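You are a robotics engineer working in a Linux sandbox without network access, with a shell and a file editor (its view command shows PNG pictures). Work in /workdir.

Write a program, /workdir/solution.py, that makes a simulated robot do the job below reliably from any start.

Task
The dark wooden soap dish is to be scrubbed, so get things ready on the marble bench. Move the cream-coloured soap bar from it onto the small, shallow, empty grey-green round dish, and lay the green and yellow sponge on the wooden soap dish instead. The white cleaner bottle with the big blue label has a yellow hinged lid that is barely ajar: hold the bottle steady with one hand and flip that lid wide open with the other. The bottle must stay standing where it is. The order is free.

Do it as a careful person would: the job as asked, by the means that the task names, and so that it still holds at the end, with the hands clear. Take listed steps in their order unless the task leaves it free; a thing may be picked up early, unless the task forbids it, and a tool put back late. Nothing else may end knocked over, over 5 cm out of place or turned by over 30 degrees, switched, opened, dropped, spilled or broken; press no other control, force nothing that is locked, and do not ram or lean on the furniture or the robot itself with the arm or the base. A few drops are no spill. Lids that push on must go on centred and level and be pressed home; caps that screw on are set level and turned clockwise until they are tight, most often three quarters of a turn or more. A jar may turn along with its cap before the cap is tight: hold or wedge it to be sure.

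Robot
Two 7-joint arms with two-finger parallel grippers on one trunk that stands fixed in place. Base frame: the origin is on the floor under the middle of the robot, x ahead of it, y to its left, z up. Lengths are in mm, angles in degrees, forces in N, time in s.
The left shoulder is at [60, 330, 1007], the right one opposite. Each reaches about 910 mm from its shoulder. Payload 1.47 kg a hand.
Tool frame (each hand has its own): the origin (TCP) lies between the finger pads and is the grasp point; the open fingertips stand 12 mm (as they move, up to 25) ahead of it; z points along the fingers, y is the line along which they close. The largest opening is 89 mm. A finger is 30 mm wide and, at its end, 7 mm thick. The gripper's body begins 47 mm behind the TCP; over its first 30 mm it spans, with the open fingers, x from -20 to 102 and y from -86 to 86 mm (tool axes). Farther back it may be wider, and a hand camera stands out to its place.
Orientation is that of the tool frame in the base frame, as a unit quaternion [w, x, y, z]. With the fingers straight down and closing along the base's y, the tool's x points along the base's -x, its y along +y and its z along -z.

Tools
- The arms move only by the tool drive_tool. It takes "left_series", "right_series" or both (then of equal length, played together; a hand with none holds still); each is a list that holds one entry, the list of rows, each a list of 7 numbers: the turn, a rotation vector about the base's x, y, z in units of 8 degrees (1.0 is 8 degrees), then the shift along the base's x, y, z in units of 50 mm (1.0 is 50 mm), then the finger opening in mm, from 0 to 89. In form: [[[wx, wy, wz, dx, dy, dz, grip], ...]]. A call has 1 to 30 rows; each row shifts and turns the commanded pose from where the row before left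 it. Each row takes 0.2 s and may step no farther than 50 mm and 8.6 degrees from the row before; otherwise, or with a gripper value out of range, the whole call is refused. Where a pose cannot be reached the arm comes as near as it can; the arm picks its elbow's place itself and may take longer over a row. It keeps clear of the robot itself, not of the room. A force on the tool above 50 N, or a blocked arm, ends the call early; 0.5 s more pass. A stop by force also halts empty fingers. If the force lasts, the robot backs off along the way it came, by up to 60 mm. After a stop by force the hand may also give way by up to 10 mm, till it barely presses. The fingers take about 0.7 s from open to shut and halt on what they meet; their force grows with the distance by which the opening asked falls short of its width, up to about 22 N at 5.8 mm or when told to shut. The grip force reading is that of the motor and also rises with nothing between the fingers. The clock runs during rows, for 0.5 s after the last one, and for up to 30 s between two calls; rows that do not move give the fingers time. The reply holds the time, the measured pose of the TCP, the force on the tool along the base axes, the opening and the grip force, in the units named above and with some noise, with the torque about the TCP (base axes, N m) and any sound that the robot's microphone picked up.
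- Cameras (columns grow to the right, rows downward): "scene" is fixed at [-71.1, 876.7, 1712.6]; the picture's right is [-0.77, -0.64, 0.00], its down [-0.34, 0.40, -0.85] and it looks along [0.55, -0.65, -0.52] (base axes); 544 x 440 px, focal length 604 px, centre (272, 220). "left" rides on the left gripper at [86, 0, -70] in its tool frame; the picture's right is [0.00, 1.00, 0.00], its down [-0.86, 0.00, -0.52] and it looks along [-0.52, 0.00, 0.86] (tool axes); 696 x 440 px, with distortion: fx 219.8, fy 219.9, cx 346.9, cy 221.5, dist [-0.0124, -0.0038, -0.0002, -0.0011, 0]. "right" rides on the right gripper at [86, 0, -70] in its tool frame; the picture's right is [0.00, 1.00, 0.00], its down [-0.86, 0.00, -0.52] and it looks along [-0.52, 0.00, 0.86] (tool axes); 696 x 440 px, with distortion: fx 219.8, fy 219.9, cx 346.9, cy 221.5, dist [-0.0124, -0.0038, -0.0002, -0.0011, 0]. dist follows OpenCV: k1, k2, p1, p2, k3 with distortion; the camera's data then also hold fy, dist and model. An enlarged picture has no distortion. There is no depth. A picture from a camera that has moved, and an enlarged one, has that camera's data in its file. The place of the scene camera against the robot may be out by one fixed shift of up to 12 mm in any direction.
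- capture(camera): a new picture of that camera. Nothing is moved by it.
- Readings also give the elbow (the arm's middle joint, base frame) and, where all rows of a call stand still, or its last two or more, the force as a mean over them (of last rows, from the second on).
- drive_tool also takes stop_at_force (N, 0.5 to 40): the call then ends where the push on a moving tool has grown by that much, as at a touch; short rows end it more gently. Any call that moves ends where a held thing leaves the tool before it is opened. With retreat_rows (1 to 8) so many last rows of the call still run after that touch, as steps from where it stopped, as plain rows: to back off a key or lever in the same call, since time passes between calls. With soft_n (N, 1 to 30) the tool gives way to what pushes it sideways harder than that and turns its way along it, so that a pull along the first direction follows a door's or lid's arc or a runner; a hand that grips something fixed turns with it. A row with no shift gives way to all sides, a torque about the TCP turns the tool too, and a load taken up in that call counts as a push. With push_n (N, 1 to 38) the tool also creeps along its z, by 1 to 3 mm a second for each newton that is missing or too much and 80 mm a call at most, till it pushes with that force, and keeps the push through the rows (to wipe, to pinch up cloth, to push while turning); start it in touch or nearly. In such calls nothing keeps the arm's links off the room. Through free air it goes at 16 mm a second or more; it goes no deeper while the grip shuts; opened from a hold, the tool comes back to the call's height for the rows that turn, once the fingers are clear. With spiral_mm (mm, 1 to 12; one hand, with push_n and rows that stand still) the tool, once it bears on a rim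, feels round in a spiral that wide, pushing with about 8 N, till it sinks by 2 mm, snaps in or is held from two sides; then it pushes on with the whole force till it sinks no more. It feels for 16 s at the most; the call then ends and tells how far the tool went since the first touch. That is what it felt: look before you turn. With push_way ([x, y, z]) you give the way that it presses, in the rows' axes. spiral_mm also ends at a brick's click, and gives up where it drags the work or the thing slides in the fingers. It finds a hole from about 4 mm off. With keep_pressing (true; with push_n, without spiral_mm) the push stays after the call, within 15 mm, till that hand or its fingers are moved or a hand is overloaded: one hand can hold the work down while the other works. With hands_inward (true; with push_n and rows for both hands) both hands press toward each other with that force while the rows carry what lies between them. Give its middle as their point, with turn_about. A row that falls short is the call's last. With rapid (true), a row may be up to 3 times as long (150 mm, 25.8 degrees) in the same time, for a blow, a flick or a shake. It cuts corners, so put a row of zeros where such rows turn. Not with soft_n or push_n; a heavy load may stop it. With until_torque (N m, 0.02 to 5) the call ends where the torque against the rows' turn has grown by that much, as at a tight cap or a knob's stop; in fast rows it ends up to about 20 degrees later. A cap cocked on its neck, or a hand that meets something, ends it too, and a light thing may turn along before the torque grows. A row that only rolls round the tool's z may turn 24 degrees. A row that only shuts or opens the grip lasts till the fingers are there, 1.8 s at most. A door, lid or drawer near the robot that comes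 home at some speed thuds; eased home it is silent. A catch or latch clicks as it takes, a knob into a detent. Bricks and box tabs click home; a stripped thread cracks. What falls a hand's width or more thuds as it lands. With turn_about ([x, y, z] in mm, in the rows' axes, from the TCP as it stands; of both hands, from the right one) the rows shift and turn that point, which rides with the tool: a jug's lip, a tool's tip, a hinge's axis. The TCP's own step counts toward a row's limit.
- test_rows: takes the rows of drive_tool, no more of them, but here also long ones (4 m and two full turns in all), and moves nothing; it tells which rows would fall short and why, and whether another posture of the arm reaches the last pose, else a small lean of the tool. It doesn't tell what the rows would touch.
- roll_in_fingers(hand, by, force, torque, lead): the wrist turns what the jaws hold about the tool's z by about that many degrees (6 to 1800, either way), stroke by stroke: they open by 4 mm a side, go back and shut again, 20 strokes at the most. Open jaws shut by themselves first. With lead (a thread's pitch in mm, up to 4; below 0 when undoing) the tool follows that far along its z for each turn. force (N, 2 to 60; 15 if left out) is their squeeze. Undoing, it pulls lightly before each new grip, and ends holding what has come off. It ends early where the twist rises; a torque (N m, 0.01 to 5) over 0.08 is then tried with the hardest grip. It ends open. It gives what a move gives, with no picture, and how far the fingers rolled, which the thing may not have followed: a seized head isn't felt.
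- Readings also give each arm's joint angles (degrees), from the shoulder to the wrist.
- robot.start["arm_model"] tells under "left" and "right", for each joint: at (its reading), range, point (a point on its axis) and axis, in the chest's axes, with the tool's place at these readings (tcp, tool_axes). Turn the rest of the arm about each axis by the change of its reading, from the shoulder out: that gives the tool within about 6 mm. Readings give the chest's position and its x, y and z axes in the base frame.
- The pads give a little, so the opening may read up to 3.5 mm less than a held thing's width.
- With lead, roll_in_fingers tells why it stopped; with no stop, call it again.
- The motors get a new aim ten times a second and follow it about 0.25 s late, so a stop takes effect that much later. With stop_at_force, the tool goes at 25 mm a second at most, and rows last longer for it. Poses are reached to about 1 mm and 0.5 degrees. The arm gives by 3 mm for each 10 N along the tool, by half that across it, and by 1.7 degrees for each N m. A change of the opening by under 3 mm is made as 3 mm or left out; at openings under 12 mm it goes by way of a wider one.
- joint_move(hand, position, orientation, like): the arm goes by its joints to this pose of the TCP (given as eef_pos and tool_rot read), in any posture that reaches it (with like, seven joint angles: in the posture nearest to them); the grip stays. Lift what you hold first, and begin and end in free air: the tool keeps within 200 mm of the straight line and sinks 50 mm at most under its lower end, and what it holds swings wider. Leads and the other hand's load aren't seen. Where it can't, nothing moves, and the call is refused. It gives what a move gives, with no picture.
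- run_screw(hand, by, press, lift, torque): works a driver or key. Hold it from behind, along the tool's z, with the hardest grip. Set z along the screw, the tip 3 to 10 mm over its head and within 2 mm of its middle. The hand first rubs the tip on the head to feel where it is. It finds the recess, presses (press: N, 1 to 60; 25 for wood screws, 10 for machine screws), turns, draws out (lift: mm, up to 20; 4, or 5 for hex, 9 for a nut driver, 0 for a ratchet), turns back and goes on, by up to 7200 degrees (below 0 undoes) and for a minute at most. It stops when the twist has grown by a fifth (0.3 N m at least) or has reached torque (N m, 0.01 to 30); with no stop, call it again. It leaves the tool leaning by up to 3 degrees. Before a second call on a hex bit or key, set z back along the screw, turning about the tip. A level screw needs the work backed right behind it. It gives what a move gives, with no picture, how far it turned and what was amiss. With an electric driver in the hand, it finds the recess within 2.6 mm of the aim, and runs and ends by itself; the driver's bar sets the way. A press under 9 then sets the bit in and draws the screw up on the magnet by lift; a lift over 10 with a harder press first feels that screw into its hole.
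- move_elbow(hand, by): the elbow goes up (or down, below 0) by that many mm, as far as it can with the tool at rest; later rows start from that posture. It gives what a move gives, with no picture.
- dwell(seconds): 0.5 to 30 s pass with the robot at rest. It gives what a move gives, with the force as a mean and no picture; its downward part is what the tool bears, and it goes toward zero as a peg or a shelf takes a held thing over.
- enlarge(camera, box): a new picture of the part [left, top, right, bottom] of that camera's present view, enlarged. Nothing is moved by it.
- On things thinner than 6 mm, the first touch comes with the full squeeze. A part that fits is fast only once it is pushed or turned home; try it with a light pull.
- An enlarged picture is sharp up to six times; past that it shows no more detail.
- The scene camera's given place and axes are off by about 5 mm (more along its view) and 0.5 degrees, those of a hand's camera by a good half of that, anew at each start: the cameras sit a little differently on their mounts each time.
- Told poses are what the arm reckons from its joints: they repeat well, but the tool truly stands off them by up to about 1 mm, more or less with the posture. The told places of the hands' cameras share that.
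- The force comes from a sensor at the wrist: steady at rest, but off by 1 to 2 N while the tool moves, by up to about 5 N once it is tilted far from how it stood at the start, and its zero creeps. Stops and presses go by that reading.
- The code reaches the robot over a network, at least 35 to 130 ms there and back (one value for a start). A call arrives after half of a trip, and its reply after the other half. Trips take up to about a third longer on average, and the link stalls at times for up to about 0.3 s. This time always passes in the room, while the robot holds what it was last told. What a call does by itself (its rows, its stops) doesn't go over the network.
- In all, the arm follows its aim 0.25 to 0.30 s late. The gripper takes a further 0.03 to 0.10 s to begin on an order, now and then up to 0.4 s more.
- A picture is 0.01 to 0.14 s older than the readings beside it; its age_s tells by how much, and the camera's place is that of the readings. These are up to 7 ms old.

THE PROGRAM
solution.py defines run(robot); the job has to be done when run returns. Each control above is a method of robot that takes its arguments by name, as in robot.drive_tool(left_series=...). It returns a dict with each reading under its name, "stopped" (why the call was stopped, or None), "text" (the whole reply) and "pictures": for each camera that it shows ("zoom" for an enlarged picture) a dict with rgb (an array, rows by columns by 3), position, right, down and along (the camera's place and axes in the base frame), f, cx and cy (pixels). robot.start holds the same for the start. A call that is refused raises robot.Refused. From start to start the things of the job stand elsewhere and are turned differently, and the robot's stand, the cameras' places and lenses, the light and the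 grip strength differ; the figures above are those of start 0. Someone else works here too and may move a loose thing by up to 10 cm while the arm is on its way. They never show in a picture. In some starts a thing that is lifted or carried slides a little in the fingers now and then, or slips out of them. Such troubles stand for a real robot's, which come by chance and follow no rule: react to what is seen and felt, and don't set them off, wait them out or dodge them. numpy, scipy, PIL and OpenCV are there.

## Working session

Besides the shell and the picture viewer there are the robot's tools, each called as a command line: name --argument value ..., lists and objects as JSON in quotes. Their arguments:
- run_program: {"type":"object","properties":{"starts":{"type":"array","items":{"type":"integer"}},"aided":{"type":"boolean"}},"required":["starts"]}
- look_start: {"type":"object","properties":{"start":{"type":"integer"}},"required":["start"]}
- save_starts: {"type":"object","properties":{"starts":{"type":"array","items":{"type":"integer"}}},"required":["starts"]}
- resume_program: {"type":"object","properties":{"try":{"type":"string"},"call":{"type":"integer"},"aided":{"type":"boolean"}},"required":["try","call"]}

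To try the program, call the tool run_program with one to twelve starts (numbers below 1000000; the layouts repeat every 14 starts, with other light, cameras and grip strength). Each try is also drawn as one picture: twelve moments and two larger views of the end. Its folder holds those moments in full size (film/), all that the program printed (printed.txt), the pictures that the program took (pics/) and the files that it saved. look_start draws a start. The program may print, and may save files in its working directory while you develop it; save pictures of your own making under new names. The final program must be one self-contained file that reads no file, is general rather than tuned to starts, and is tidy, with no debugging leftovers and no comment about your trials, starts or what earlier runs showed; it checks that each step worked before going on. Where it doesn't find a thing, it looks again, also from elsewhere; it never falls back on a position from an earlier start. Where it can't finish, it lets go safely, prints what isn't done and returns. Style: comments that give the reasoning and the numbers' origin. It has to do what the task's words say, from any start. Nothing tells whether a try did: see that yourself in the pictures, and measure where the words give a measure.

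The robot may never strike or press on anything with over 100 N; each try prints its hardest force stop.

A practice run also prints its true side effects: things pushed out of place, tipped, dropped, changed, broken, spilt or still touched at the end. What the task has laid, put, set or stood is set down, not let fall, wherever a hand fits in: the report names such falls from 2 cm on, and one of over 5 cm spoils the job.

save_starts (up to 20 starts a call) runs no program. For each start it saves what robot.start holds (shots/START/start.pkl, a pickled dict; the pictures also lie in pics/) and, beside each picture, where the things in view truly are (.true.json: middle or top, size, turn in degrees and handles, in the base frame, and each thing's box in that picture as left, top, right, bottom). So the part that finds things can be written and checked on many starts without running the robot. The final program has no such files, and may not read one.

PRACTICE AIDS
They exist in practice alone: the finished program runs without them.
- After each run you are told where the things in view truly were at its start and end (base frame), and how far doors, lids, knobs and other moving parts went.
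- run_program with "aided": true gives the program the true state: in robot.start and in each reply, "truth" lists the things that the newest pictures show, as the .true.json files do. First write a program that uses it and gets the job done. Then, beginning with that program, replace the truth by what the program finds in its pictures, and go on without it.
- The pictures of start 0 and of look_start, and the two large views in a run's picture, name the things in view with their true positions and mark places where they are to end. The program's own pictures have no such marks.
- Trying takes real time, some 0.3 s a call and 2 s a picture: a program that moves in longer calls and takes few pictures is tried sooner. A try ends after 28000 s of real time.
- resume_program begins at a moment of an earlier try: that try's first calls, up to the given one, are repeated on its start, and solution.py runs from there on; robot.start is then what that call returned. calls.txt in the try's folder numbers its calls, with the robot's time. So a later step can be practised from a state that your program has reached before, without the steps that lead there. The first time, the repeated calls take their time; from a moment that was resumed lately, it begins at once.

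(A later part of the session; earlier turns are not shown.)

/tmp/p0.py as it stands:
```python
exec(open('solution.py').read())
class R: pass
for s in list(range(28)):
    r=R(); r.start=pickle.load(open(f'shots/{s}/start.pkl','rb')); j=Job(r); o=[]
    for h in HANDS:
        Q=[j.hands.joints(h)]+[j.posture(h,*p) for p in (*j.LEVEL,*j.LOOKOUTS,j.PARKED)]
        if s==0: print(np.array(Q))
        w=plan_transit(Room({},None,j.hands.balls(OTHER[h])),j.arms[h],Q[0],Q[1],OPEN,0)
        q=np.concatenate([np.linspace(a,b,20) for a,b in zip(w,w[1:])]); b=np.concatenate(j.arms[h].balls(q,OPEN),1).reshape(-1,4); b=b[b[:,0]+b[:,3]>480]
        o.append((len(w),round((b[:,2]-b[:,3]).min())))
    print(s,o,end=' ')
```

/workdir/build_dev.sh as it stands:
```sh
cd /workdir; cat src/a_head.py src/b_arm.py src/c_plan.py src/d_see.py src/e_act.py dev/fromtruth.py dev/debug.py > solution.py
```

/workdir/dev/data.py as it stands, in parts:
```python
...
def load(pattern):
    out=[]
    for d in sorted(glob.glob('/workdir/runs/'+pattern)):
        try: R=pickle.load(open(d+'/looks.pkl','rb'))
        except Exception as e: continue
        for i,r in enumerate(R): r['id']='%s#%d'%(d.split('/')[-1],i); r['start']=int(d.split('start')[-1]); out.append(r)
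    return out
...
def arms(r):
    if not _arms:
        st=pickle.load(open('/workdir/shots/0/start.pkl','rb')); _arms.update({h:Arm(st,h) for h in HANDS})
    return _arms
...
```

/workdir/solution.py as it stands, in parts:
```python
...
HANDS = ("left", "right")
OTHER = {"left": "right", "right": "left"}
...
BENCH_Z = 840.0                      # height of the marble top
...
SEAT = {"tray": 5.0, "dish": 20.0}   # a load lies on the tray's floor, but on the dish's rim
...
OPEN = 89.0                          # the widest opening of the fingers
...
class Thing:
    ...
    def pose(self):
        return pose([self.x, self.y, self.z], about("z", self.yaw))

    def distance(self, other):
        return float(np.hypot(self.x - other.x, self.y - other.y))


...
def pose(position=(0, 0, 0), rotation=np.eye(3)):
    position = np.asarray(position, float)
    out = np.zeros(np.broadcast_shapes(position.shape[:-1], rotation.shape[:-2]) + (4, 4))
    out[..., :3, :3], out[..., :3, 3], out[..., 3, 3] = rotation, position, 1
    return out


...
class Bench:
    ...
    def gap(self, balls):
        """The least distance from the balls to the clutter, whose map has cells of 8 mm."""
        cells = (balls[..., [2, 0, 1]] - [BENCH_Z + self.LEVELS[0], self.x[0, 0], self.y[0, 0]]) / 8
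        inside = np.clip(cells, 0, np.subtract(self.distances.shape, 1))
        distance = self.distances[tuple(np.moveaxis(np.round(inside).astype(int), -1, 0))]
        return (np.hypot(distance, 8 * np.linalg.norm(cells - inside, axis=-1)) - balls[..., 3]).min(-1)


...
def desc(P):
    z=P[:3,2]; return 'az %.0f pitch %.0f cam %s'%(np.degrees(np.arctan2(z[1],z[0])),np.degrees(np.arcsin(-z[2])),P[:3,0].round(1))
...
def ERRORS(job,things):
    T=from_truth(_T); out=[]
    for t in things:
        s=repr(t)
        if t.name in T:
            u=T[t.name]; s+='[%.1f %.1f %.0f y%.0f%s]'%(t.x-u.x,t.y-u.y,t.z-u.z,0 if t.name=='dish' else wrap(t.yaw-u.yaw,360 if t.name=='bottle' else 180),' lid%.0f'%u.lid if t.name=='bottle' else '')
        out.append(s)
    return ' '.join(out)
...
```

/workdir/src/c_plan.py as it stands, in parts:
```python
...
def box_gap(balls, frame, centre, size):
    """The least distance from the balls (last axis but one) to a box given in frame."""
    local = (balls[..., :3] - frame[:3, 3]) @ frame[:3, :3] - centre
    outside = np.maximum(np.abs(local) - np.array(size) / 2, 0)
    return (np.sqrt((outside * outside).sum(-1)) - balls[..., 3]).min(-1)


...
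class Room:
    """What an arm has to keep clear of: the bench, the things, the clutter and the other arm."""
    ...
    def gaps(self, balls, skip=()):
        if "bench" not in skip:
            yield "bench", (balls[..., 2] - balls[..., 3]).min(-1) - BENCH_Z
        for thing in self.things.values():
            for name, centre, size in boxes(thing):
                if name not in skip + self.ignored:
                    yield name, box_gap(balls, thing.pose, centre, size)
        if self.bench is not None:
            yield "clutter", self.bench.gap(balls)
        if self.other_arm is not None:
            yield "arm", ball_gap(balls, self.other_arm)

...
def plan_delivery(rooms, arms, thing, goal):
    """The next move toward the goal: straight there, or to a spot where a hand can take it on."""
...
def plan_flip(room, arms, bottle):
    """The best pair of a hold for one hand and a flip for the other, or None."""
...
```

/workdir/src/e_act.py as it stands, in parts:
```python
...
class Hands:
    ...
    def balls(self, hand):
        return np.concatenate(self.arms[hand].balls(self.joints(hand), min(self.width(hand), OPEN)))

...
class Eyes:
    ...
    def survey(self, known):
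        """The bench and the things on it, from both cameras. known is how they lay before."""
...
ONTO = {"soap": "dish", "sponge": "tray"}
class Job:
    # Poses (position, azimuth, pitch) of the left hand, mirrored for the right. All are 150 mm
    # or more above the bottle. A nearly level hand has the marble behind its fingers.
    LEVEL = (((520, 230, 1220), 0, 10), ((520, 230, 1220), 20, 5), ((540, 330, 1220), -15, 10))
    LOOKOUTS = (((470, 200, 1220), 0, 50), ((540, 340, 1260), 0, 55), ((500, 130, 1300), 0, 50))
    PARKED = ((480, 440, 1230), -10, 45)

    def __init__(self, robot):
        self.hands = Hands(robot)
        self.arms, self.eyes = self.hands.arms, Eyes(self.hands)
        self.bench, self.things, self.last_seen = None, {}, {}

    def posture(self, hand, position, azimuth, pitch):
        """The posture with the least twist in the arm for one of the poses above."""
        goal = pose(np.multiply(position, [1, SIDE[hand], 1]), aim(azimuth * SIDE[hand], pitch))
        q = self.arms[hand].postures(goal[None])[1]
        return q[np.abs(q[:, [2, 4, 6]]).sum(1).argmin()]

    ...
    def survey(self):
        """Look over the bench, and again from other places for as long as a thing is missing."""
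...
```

```bash
cd /workdir && python - <<'E'
s=open('src/e_act.py').read()
s=s.replace("LEVEL = (((520, 230, 1220), 0, 10), ((520, 230, 1220), 20, 5), ((540, 330, 1220), -15, 10))","LEVEL = (((560, 240, 1195), -10, 13), ((570, 330, 1195), 0, 10), ((560, 420, 1195), 10, 14))")
s=s.replace("All are 150 mm\n    # or more above","All are well\n    # above")
open('src/e_act.py','w').write(s)
s=open('src/c_plan.py').read()
s=s.replace('''        if self.bench is not None:
            yield "clutter", self.bench.gap(balls)''','''        if self.bench is not None:
            yield "clutter", self.bench.gap(balls)
        else:                        # unseen, anything may stand on it up to 300 mm high
            yield "clutter", box_gap(balls, np.eye(4), (1000, 0, BENCH_Z), (1040, 3000, 600))''')
open('src/c_plan.py','w').write(s)
E
sh build_dev.sh; python /tmp/p0.py
cat > /tmp/p2.py <<'E'
# offline: survey on logged pictures, then plan everything
exec(open('solution.py').read()); exec(open('dev/data.py').read())
DEBUG=lambda *a:None
D=load('01[245]_*'); cal=pickle.load(open('dev/cal.pkl','rb'))
class R: pass
for s in map(int,sys.argv[1:]):
    L=[r for r in D if r['start']==s][:4]
    r=R(); r.start=pickle.load(open(f'shots/{s}/start.pkl','rb')); j=Job(r); it=iter(L)
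    def call(control,**k):
        x=next(it); j.hands.readings.update(x['S']); _T.update(x['T']); return {'pictures':{'zoom':x['pic'],x['hand']:x['pic']}}
    j.hands.call=call; j.eyes.shift={h:cal.get((s,h),np.zeros(3)) for h in HANDS}
    t0=time.time(); bench,things=j.eyes.survey({}); print('==',s,bench.front,ERRORS(j,things.values()),round(time.time()-t0,1))
    pickle.dump((bench.front,bench.x[:1,:1],bench.y[:1,:1],bench.distances.astype('float32'),{n:vars(t) for n,t in things.items()}),open(f'/tmp/scene{s}.pkl','wb'))
    rooms=lambda:{OTHER[h]:Room(things,bench,np.concatenate(a.balls(j.posture(h,*j.PARKED),OPEN))) for h,a in j.arms.items()}
    for name in ONTO:
        dish=things[ONTO[name]]; seat=Thing(name,dish.x,dish.y,dish.z+SEAT[dish.name],dish.yaw if dish.name=='tray' else np.nan)
        for k in range(4):
            t0=time.time(); p=plan_delivery(rooms(),j.arms,things[name],seat)
            if p is None: print('   NO PLAN',name); break
            w=p.way@np.linalg.inv(p.grasp)
            print('  ',name,p.hand,round(p.cost,1),p.goal,desc(things[name].pose@p.grasp),'edge %.0f z %.0f'%(w[:,0,3].min()-bench.front,w[:,2,3].max()-840),round(time.time()-t0,1),'s'); things[name]=p.goal
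            if p.goal.distance(seat)<1: break
    t0=time.time(); p=plan_flip(Room(things,bench),j.arms,things['bottle'])
    print('   flip',p and (p[0].hand,round(p[0].cost,1),desc(p[0].grasp),p[0].grasp[2,3],desc(p[1].grasp)),round(time.time()-t0,1),'s')
E
export OMP_NUM_THREADS=1; (python /tmp/p2.py 0 1 2 3 4 5 6 > /tmp/o1 2>&1 & python /tmp/p2.py 7 8 9 10 11 12 13 > /tmp/o2 2>&1; wait); cat /tmp/o1 /tmp/o2
```

```text
[[  44.4  -15.7   -0.5   85.2   -0.1  110.5 -136.1]
 [  11.8  -25.8    0.   148.     5.4  -19.3   -4.7]
 [   0.1  -24.     0.   149.     0.1  -25.    -0.1]
 [ -12.   -26.2    0.   147.5   -6.4  -17.4    5.6]
 [  24.5  -33.7    0.   122.1  -18.9   55.7   30.2]
 [  -1.6  -20.6    0.   103.5    1.    62.    -1.8]
 [ -16.4  -23.5   35.    96.2   -0.    65.3   20.9]
 [  31.7  -46.2  -35.   123.   -18.2   52.2   -9.1]]
[[  38.1  -12.2    2.9   71.6    0.7  120.6 -138.7]
 [  11.8  -25.8    0.   148.     5.3  -19.3   -4.6]
 [   0.   -23.9    0.   149.     0.1  -25.    -0.1]
 [ -12.1  -26.2    0.   147.5   -6.5  -17.4    5.7]
 [  24.5  -33.7    0.   122.1  -18.9   55.7   30.2]
 [  -1.6  -20.6    0.   103.6    1.    62.    -1.8]
 [ -16.4  -23.5   35.    96.2   -0.    65.3   20.9]
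 [  31.7  -46.2  -35.   123.   -18.2   52.2   -9.1]]
0 [(3, 1147), (3, 1147)] 1 [(2, 1147), (2, 1147)] 2 [(3, 1147), (2, 1147)] 3 [(2, 1147), (2, 1147)] 4 [(2, 1147), (2, 1147)] 5 [(3, 1147), (3, 1147)] 6 [(3, 1147), (3, 1147)] 7 [(2, 1147), (2, 1147)] 8 [(3, 1147), (3, 1147)] 9 [(2, 1147), (2, 1147)] 10 [(2, 1147), (2, 1147)] 11 [(3, 1147), (3, 1147)] 12 [(2, 1147), (2, 1147)] 13 [(2, 1147), (2, 1147)] 14 [(2, 1147), (2, 1147)] 15 [(2, 1147), (2, 1147)] 16 [(3, 1147), (3, 1147)] 17 [(2, 1147), (3, 1147)] 18 [(3, 1147), (3, 1147)] 19 [(3, 1147), (2, 1147)] 20 [(3, 1147), (2, 1147)] 21 [(3, 1147), (3, 1147)] 22 [(2, 1147), (3, 1147)] 23 [(3, 1147), (3, 1147)] 24 [(2, 1147), (3, 1147)] 25 [(2, 1147), (3, 1147)] 26 [(2, 1147), (2, 1147)] 27 [(3, 1147), (3, 1147)] == 0 516.0 bottle(664 5 840 y133 lid20)[-1.2 -1.4 0 y-1 lid20] sponge(652 312 840 y56)[0.5 -0.5 0 y-0] soap(627 -200 845 y90)[-3.0 0.5 0 y-0] dish(759 -220 840 y0)[-1.0 0.0 0 y0] tray(628 -200 840 y90)[-2.5 0.0 0 y-0] 1.9
   soap right 0.7 soap(759 -220 860 y48) az 90 pitch 80 cam [0.  1.  0.2] edge 111 z 45 1.3 s
   sponge right 6.0 sponge(628 -200 845 y90) az 56 pitch 40 cam [0.4 0.5 0.8] edge 29 z 30 10.6 s
   flip ('left', np.float64(2.7), 'az -90 pitch -0 cam [0. 0. 1.]', np.float64(90.0), 'az -165 pitch 31 cam [ 0.2 -1.   0.1]') 1.0 s
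== 1 568.0 bottle(701 46 840 y185 lid23)[-1.0 -1.0 0 y0 lid20] sponge(672 311 840 y-26)[0.5 1.0 0 y-1] soap(678 -200 845 y-90)[-1.5 0.5 0 y-0] dish(817 -279 840 y0)[0.0 0.0 0 y0] tray(679 -200 840 y-90)[-1.0 -0.5 0 y0] 1.8
   soap right 0.8 soap(817 -279 860 y-153) az 90 pitch 70 cam [0.  0.9 0.3] edge 110 z 45 0.8 s
   sponge left 1.0 sponge(630 173 840 y-2) az -26 pitch 80 cam [ 0.9 -0.4  0.2] edge 62 z 30 8.1 s
   sponge right 4.6 sponge(679 -200 845 y-90) az -2 pitch 60 cam [-0.9  0.  -0.5] edge 28 z 30 9.0 s
   flip ('right', np.float64(2.7), 'az -90 pitch 15 cam [-0.   0.3 -1. ]', np.float64(125.0), 'az 180 pitch 32 cam [0. 1. 0.]') 1.1 s
== 2 520.0 bottle(760 142 840 y197 lid20)[0.6 0.6 0 y1 lid20] sponge(564 215 840 y37)[0.0 0.0 0 y-1] soap(632 -151 845 y-90)[1.5 -1.0 0 y0] dish(794 -220 840 y0)[3.5 0.0 0 y0] tray(632 -152 840 y-90)[2.5 -2.0 0 y0] 1.9
   soap right 0.8 soap(794 -220 860 y-127) az 90 pitch 60 cam [-0.   0.9  0.5] edge 112 z 45 1.3 s
   sponge right 2.2 sponge(632 -152 845 y90) az 37 pitch 70 cam [0.7 0.6 0.3] edge 44 z 30 2.0 s
   flip ('right', np.float64(8.6), 'az 180 pitch 15 cam [ 0.3  0.  -1. ]', np.float64(90.0), 'az 135 pitch 33 cam [0.5 0.8 0.3]') 0.3 s
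== 3 516.0 bottle(624 -1 840 y312 lid23)[-2.0 1.0 0 y0 lid20] sponge(639 232 840 y-55)[-2.0 -0.5 0 y0] soap(628 -251 845 y-90)[-1.5 -1.0 0 y0] dish(782 -317 840 y0)[0.5 0.0 0 y0] tray(630 -252 840 y-90)[-0.5 -2.5 0 y0] 2.0
   soap right 0.7 soap(782 -317 860 y-50) az -90 pitch 70 cam [ 0.  -0.9  0.3] edge 112 z 45 1.0 s
   sponge left 0.3 sponge(686 206 840 y-1) az -55 pitch 90 cam [ 0.6 -0.8  0. ] edge 123 z 30 12.1 s
   sponge right 8.8 sponge(630 -252 845 y90) az -1 pitch 40 cam [ 0.6 -0.   0.8] edge 114 z 260 11.2 s
   flip ('left', np.float64(2.8), 'az 90 pitch -0 cam [-0. -0.  1.]', np.float64(90.0), 'az 150 pitch 28 cam [-0.4 -0.9 -0.2]') 0.7 s
== 4 518.0 bottle(568 111 840 y262 lid18)[0.4 -0.4 0 y1 lid20] sponge(800 246 840 y37)[1.5 0.0 0 y0] soap(629 -200 845 y-91)[-1.0 0.5 0 y-1] dish(760 -221 840 y0)[-0.5 -1.0 0 y0] tray(630 -200 840 y-90)[-0.5 -0.5 0 y-0] 1.8
   soap right 0.7 soap(760 -221 860 y-108) az 89 pitch 70 cam [0.  0.9 0.3] edge 111 z 45 1.3 s
   sponge left 4.3 sponge(667 -64 840 y7) az 37 pitch 70 cam [0.8 0.6 0.3] edge 149 z 120 14.5 s
   sponge right 0.6 sponge(630 -200 845 y-90) az -173 pitch 90 cam [ 1.   0.1 -0. ] edge 112 z 30 1.4 s
   flip ('left', np.float64(2.7), 'az 90 pitch 15 cam [ 0.  -0.3 -1. ]', np.float64(125.0), 'az 180 pitch 32 cam [0. 1. 0.]') 0.9 s
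== 5 518.0 bottle(695 -79 840 y341 lid19)[0.0 1.0 0 y0 lid20] sponge(598 84 840 y-20)[0.0 1.5 0 y0] soap(629 -199 845 y-90)[-1.0 1.0 0 y-0] dish(818 -272 840 y0)[-1.0 2.0 0 y0] tray(630 -200 840 y-90)[-0.5 -0.5 0 y0] 1.9
   soap right 1.1 soap(818 -272 860 y-170) az 90 pitch 60 cam [0.  0.9 0.5] edge 111 z 45 0.8 s
   sponge right 2.9 sponge(630 -200 845 y90) az -20 pitch 60 cam [ 0.8 -0.3  0.5] edge 47 z 30 1.4 s
   flip ('right', np.float64(5.1), 'az 90 pitch -0 cam [-0. -0.  1.]', np.float64(125.0), 'az -75 pitch -0 cam [0.8 0.2 0.5]') 0.8 s
== 6 518.0 bottle(679 148 840 y188 lid17)[-1.0 -0.6 0 y1 lid20] sponge(598 244 840 y-88)[-2.0 -1.5 0 y-0] soap(628 -2 845 y90)[-2.0 -1.5 0 y-0] dish(778 -81 840 y0)[-0.5 -1.0 0 y0] tray(629 -2 840 y90)[-1.0 -1.5 0 y-0] 1.9
   soap right 0.8 soap(778 -81 860 y59) az 90 pitch 60 cam [0.  0.9 0.5] edge 110 z 45 1.2 s
   sponge left 4.6 sponge(629 -2 845 y-90) az 92 pitch 90 cam [ 0. -1. -0.] edge 50 z 30 9.2 s
   flip ('right', np.float64(2.7), 'az -90 pitch 15 cam [-0.   0.3 -1. ]', np.float64(125.0), 'az 180 pitch 32 cam [0. 1. 0.]') 1.1 s
== 7 518.0 bottle(773 16 840 y207 lid16)[1.8 2.6 0 y1 lid20] sponge(584 252 840 y-16)[0.5 5.0 0 y0] soap(630 -196 845 y-90)[0.0 4.0 0 y0] dish(762 -258 840 y0)[1.0 3.5 0 y0] tray(630 -198 840 y-90)[0.5 2.5 0 y0] 1.9
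   soap right 0.6 soap(762 -258 860 y-131) az 90 pitch 80 cam [-0.   1.   0.2] edge 112 z 45 1.4 s
   sponge left 2.5 sponge(630 -198 845 y-90) az -16 pitch 60 cam [ 0.8 -0.2  0.5] edge 66 z 30 1.1 s
   flip ('left', np.float64(3.5), 'az 90 pitch 15 cam [ 0.  -0.3 -1. ]', np.float64(125.0), 'az 180 pitch 32 cam [0. 1. 0.]') 0.5 s
== 8 518.0 bottle(624 17 840 y213 lid25)[-0.6 1.4 0 y1 lid20] sponge(604 269 840 y-89)[-1.0 2.0 0 y-0] soap(630 -200 845 y-90)[0.0 0.0 0 y0] dish(787 -260 840 y0)[1.0 0.5 0 y0] tray(630 -200 840 y-90)[0.5 -0.5 0 y0] 1.9
   soap right 0.7 soap(787 -260 860 y-133) az 90 pitch 70 cam [-0.   0.9  0.3] edge 112 z 45 1.2 s
   sponge left 0.3 sponge(601 218 840 y-159) az 91 pitch 90 cam [-0.  1.  0.] edge 83 z 30 13.2 s
   sponge right 8.4 sponge(630 -200 845 y-90) az 21 pitch 40 cam [0.6 0.2 0.8] edge 83 z 260 8.7 s
   flip ('left', np.float64(2.7), 'az 90 pitch 15 cam [ 0.  -0.3 -1. ]', np.float64(125.0), 'az -135 pitch 23 cam [-0.6  0.8 -0.3]') 0.8 s
== 9 518.0 bottle(644 187 840 y238 lid20)[3.0 -1.0 0 y-1 lid20] sponge(694 353 840 y-10)[1.5 1.0 0 y0] soap(630 -150 845 y-91)[0.0 0.0 0 y-1] dish(806 -217 840 y0)[-0.5 -1.0 0 y0] tray(630 -151 840 y-90)[0.5 -1.0 0 y-0] 1.8
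   soap right 0.9 soap(806 -217 860 y-181) az 89 pitch 70 cam [0.  0.9 0.3] edge 112 z 45 1.2 s
   sponge left 8.6 sponge(630 -151 845 y-90) az -9 pitch 70 cam [ 0.9 -0.2  0.3] edge 71 z 260 18.3 s
   flip ('left', np.float64(3.0), 'az 90 pitch -0 cam [-0. -0.  1.]', np.float64(90.0), 'az 150 pitch 28 cam [0.4 0.9 0.2]') 0.6 s
== 10 568.0 bottle(661 -122 840 y121 lid22)[0.4 -0.4 0 y1 lid20] sponge(636 59 840 y-62)[1.0 1.0 0 y0] soap(678 -250 845 y-89)[-1.5 0.0 0 y1] dish(810 -270 840 y0)[0.0 -0.5 0 y0] tray(680 -252 840 y-87)[0.0 -1.5 0 y3] 1.9
   soap right 0.9 soap(810 -270 860 y-117) az 91 pitch 50 cam [-0.   0.8  0.6] edge 110 z 45 0.8 s
   sponge left 0.7 sponge(726 7 840 y-30) az -62 pitch 60 cam [ 0.4 -0.8  0.5] edge 68 z 30 8.1 s
   sponge right 10.5 sponge(680 -252 845 y93) az -30 pitch 50 cam [ 0.7 -0.4  0.6] edge 112 z 260 6.9 s
   flip ('right', np.float64(2.7), 'az -90 pitch 15 cam [-0.   0.3 -1. ]', np.float64(125.0), 'az 180 pitch 32 cam [0. 1. 0.]') 0.9 s
== 11 518.0 bottle(691 -73 840 y332 lid20)[0.0 0.0 0 y-0 lid20] sponge(674 54 840 y20)[0.0 -0.5 0 y-1] soap(630 -200 845 y90)[-0.5 0.0 0 y-0] dish(822 -272 840 y0)[-0.5 -1.0 0 y0] tray(630 -201 840 y90)[0.5 -1.0 0 y-0] 1.9
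   soap right 1.0 soap(822 -272 860 y17) az 90 pitch 60 cam [0.  0.9 0.5] edge 112 z 45 0.8 s
   sponge right 5.9 sponge(630 -201 845 y90) az 20 pitch 50 cam [0.7 0.3 0.6] edge 53 z 30 12.6 s
   flip ('right', np.float64(5.2), 'az 90 pitch -0 cam [-0. -0.  1.]', np.float64(125.0), 'az -60 pitch -0 cam [0.8 0.4 0.4]') 0.8 s
== 12 568.0 bottle(675 89 840 y189 lid22)[-0.8 2.0 0 y1 lid20] sponge(733 324 840 y-55)[1.0 3.5 0 y0] soap(680 -197 845 y90)[-0.5 3.0 0 y-0] dish(830 -277 840 y0)[2.5 3.0 0 y0] tray(680 -198 840 y90)[0.5 2.5 0 y-0] 1.8
   soap right 0.9 soap(830 -277 860 y45) az 90 pitch 60 cam [0.  0.9 0.5] edge 112 z 45 0.7 s
   sponge left 11.2 sponge(683 -56 840 y3) az -55 pitch 80 cam [ 0.6 -0.8  0.2] edge 47 z 260 9.8 s
   sponge right 2.3 sponge(680 -198 845 y90) az 3 pitch 50 cam [0.8 0.  0.6] edge 112 z 30 1.3 s
   flip ('right', np.float64(2.7), 'az -90 pitch 15 cam [-0.   0.3 -1. ]', np.float64(125.0), 'az 180 pitch 32 cam [0. 1. 0.]') 1.1 s
== 13 518.0 bottle(571 55 840 y79 lid23)[0.4 1.0 0 y0 lid20] sponge(728 91 840 y71)[0.5 2.0 0 y-0] soap(630 -199 845 y90)[-0.5 1.0 0 y0] dish(790 -259 840 y0)[1.0 2.0 0 y0] tray(630 -200 840 y90)[0.5 -0.5 0 y-0] 2.0
   soap right 0.7 soap(790 -259 860 y54) az 90 pitch 70 cam [0.  0.9 0.3] edge 112 z 45 1.2 s
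   sponge right 4.8 sponge(630 -200 845 y90) az 71 pitch 50 cam [0.2 0.7 0.6] edge 112 z 30 11.9 s
   flip ('right', np.float64(2.6), 'az -90 pitch 15 cam [-0.   0.3 -1. ]', np.float64(125.0), 'az 180 pitch 32 cam [-0. -1. -0.]') 0.8 s
```

run_program --starts '[1]' --aided true

```text
start 1: the program ran to its end; ended at 208 s after 131 calls; force stops 0; side effects: none; picture: runs/016_start1/film.png
truly, at the start (base frame, mm): soap bar middle [680.0, -200.0, 862.0], turned 0.0 degrees; trinket dish middle [817.0, -279.0, 850.0], turned -10.0 degrees; sponge middle [671.0, 310.0, 856.0]; soap dish middle [680.0, -200.0, 845.0], turned 0.0 degrees; cream cleaner middle [702.0, 47.0, 943.0], turned -85.0 degrees; cream cleaner flip lid middle [704.0, 47.0, 1057.0], turned to 20.0 degrees (shut 0.0, open 150.0)
truly, at the end (base frame, mm): soap bar middle [816.0, -277.0, 877.0], turned -69.0 degrees; trinket dish middle [817.0, -279.0, 850.0], turned -10.0 degrees; sponge middle [679.0, -199.0, 861.0]; soap dish middle [680.0, -200.0, 845.0], turned 0.0 degrees; cream cleaner middle [701.0, 47.0, 943.0], turned -85.0 degrees; cream cleaner flip lid middle [741.0, 51.0, 1054.0], turned to 150.0 degrees (shut 0.0, open 150.0)
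truly, parts that move: cream cleaner flip lid turns from 0 (shut) to 150 (open) degrees: 20 at the start, 19.9 to 150 on the way, 150 at the end; dial turns from 0 (shut) to 355 (open) degrees: 0 at the start, 0 to 0 on the way, 0 at the end; brush button slides from 0 (shut) to 2 (open) mm: -0 at the start, -0 to -0 on the way, -0 at the end; top middle drawer slides from 0 (shut) to 380 (open) mm: 0 at the start, 0 to 0 on the way, 0 at the end; top right drawer slides from 0 (shut) to 380 (open) mm: 0 at the start, 0 to 0 on the way, 0 at the end; lighter trigger slides from 0 (shut) to 5 (open) mm: -0 at the start, -0 to -0 on the way, -0 at the end; top left drawer slides from 0 (shut) to 380 (open) mm: 0 at the start, 0 to 0 on the way, 0 at the end; second middle drawer slides from 0 (shut) to 380 (open) mm: 0 at the start, 0 to 0 on the way, 0 at the end
Done: soap and sponge are in place and the lid is open.
```

```bash
cd /workdir && grep -v "cand" runs/016_start1/log.txt | cut -c1-330
```

```text
    6 calibrate left [ 1.6 -4.2  1.8] 0.89
   12 calibrate right [ 0.9 -1.2  0.9] 0.9
   19    bottle bottle(702 46 840 y185 lid20) 0.92
   19 survey 568.0 bottle(702 46 840 y185 lid20)[-0.4 -1.0 0 y0 lid20] sponge(672 311 840 y-26)[0.5 1.0 0 y-1] soap(678 -200 845 y90)[-1.5 0.5 0 y-0] dish(815 -278 840 y0)[-2.0 1.0 0 y0] tray(679 -200 840 y90)[-1.0 -0.5 0 y-0]
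   19 plan soap right 0.8 soap(815 -278 860 y21) az 90 pitch 70 cam [0.  0.9 0.3] [[678.0, -200.0, 917.0], [724.0, -226.0, 917.0], [770.0, -252.0, 917.0], [815.0, -278.0, 917.0]]
   29   check ('right',) soap(680 -200 845 y90)[-0.5 -0.5 0 y-0] 0.99 1.0 moved 1.4
   33   check ('right',) soap(680 -200 845 y90)[-0.5 -0.5 0 y-0] 0.92 1.0 moved 0.0
   37 gripped 68.0 28.1
   42   dish dish(818 -279 840 y0)[1.0 0.0 0 y0] 0.96 0.5 moved 3.2
   44   dish dish(815 -290 840 y0)[-2.0 -11.0 0 y0] 0.82 0.21 moved 12.0
   47 stopped right stopped in row 13 (right hand): the force on the tool changed by as much as was asked; the commanded pose now lies on the row's line, as far along as the tool got
   47 down stopped in row 13 (right hand): the force on the tool changed by as much as was asked; the commanded pose now lies on the row's line, as far along as the tool got [0.1 0.1 6.5] [-0.5, 0.1, -1.1] 68.0
   57    bottle bottle(701 46 840 y186 lid22) 0.92
   57 survey 568.0 bottle(701 46 840 y186 lid22)[-1.0 -1.4 0 y1 lid20] sponge(672 310 840 y-26)[0.5 0.5 0 y-1] soap(815 -278 860 y22)[-1.0 -1.5 0 y0] dish(815 -278 840 y0)[-2.0 1.0 0 y0] tray(680 -200 840 y-90)[-0.5 0.0 0 y-0]
   57 plan sponge left 0.4 sponge(657 241 840 y54) az 154 pitch 90 cam [ 0.9 -0.4 -0. ] [[672.0, 310.0, 902.0], [667.0, 287.0, 902.0], [662.0, 264.0, 902.0], [657.0, 241.0, 902.0]]
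   72   check ('left',) sponge(671 310 840 y-26)[0.0 -0.5 0 y-1] 0.98 1.0 moved 1.1
   76   check ('left',) sponge(672 310 840 y-26)[0.5 -0.5 0 y-0] 0.97 1.0 moved 0.5
   81 gripped 43.6 8.7
   92 stopped left stopped in row 15 (left hand): the force on the tool changed by as much as was asked; the commanded pose now lies on the row's line, as far along as the tool got
   92 down stopped in row 15 (left hand): the force on the tool changed by as much as was asked; the commanded pose now lies on the row's line, as far along as the tool got [-0.4  0.5  5.1] [0.2, -0.3, 1.7] 44.0
  101    bottle bottle(701 46 840 y185 lid22) 0.93
  101 survey 568.0 bottle(701 46 840 y185 lid22)[-1.0 -1.0 0 y0 lid20] sponge(656 242 840 y54)[0.5 0.5 0 y-0] soap(814 -278 860 y21)[-1.5 -1.0 0 y0] dish(815 -278 840 y0)[-2.0 1.0 0 y0] tray(680 -200 840 y90)[-0.5 0.0 0 y-0]
  101 plan sponge right 4.6 sponge(680 -200 845 y90) az 54 pitch 50 cam [0.5 0.6 0.6] [[656.0, 242.0, 907.0], [603.0, 121.0, 907.0], [606.0, -4.0, 907.0], [680.0, -200.0, 907.0]]
  119   check ('right',) sponge(655 240 840 y54)[0.0 -1.0 0 y-0] 0.98 1.0 moved 1.6
  123   check ('right',) sponge(656 240 840 y54)[0.5 -1.0 0 y-0] 0.98 1.0 moved 0.5
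  128 gripped 43.2 6.3
  134   dish tray(664 -182 840 y-1)[-16.5 17.5 0 y89] 0.94 0.29 moved 23.7
  138   dish tray(676 -195 840 y90)[-4.5 5.0 0 y-0] 0.95 0.58 moved 6.4
  142 stopped right stopped in row 13 (right hand): the force on the tool changed by as much as was asked; the commanded pose now lies on the row's line, as far along as the tool got
  142 down stopped in row 13 (right hand): the force on the tool changed by as much as was asked; the commanded pose now lies on the row's line, as far along as the tool got [ 0.5 -0.6  5.3] [-0.7, 0.0, 2.4] 43.2
  154    bottle bottle(701 46 840 y186 lid21) 0.91
  154 survey 568.0 bottle(701 46 840 y186 lid21)[-0.8 -1.0 0 y1 lid20] sponge(678 -199 845 y90)[-0.5 0.0 0 y-0] soap(814 -278 860 y21)[-1.5 -1.0 0 y0] dish(815 -278 840 y0)[-2.0 1.0 0 y0] tray(680 -200 840 y90)[-0.5 0.0 0 y-0]
  154 hold right 2.7 az -90 pitch 15 cam [-0.   0.3 -1. ] [  0.   19.5 125. ] flip az 180 pitch 32 cam [0. 1. 0.]
  165   check ('left', 'right') bottle(699 47 840 y186 lid20)[-2.8 -0.4 0 y1 lid20] 0.78 1.0 moved 2.1
  168   check ('left', 'right') bottle(699 47 840 y186 lid20)[-3.2 -0.4 0 y1 lid20] 0.72 1.0 moved 0.4
  174 held 45.6 27.4 [0.9, -1.6, 1.3]
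  177   check ('left',) bottle(697 46 840 y186 lid20)[-2.2 -1.0 0 y1 lid20] 0.98 1.0 moved 2.1
  177   felt bottle(699 46 840 y186 lid20)[0.2 -0.7 0 y1 lid20]
  188 flipped None [-0.4, -0.2, 1.6]
  207    bottle bottle(701 47 840 y184 lid146) 0.9
  207 survey 568.0 bottle(701 47 840 y184 lid146)[-0.4 0.0 0 y-1 lid150] sponge(678 -198 845 y89)[-1.0 0.5 0 y-1] soap(814 -278 860 y22)[-1.5 -0.5 0 y0] dish(815 -278 840 y0)[-2.0 1.0 0 y0] tray(680 -200 840 y90)[-0.5 0.0 0 y-0]
```

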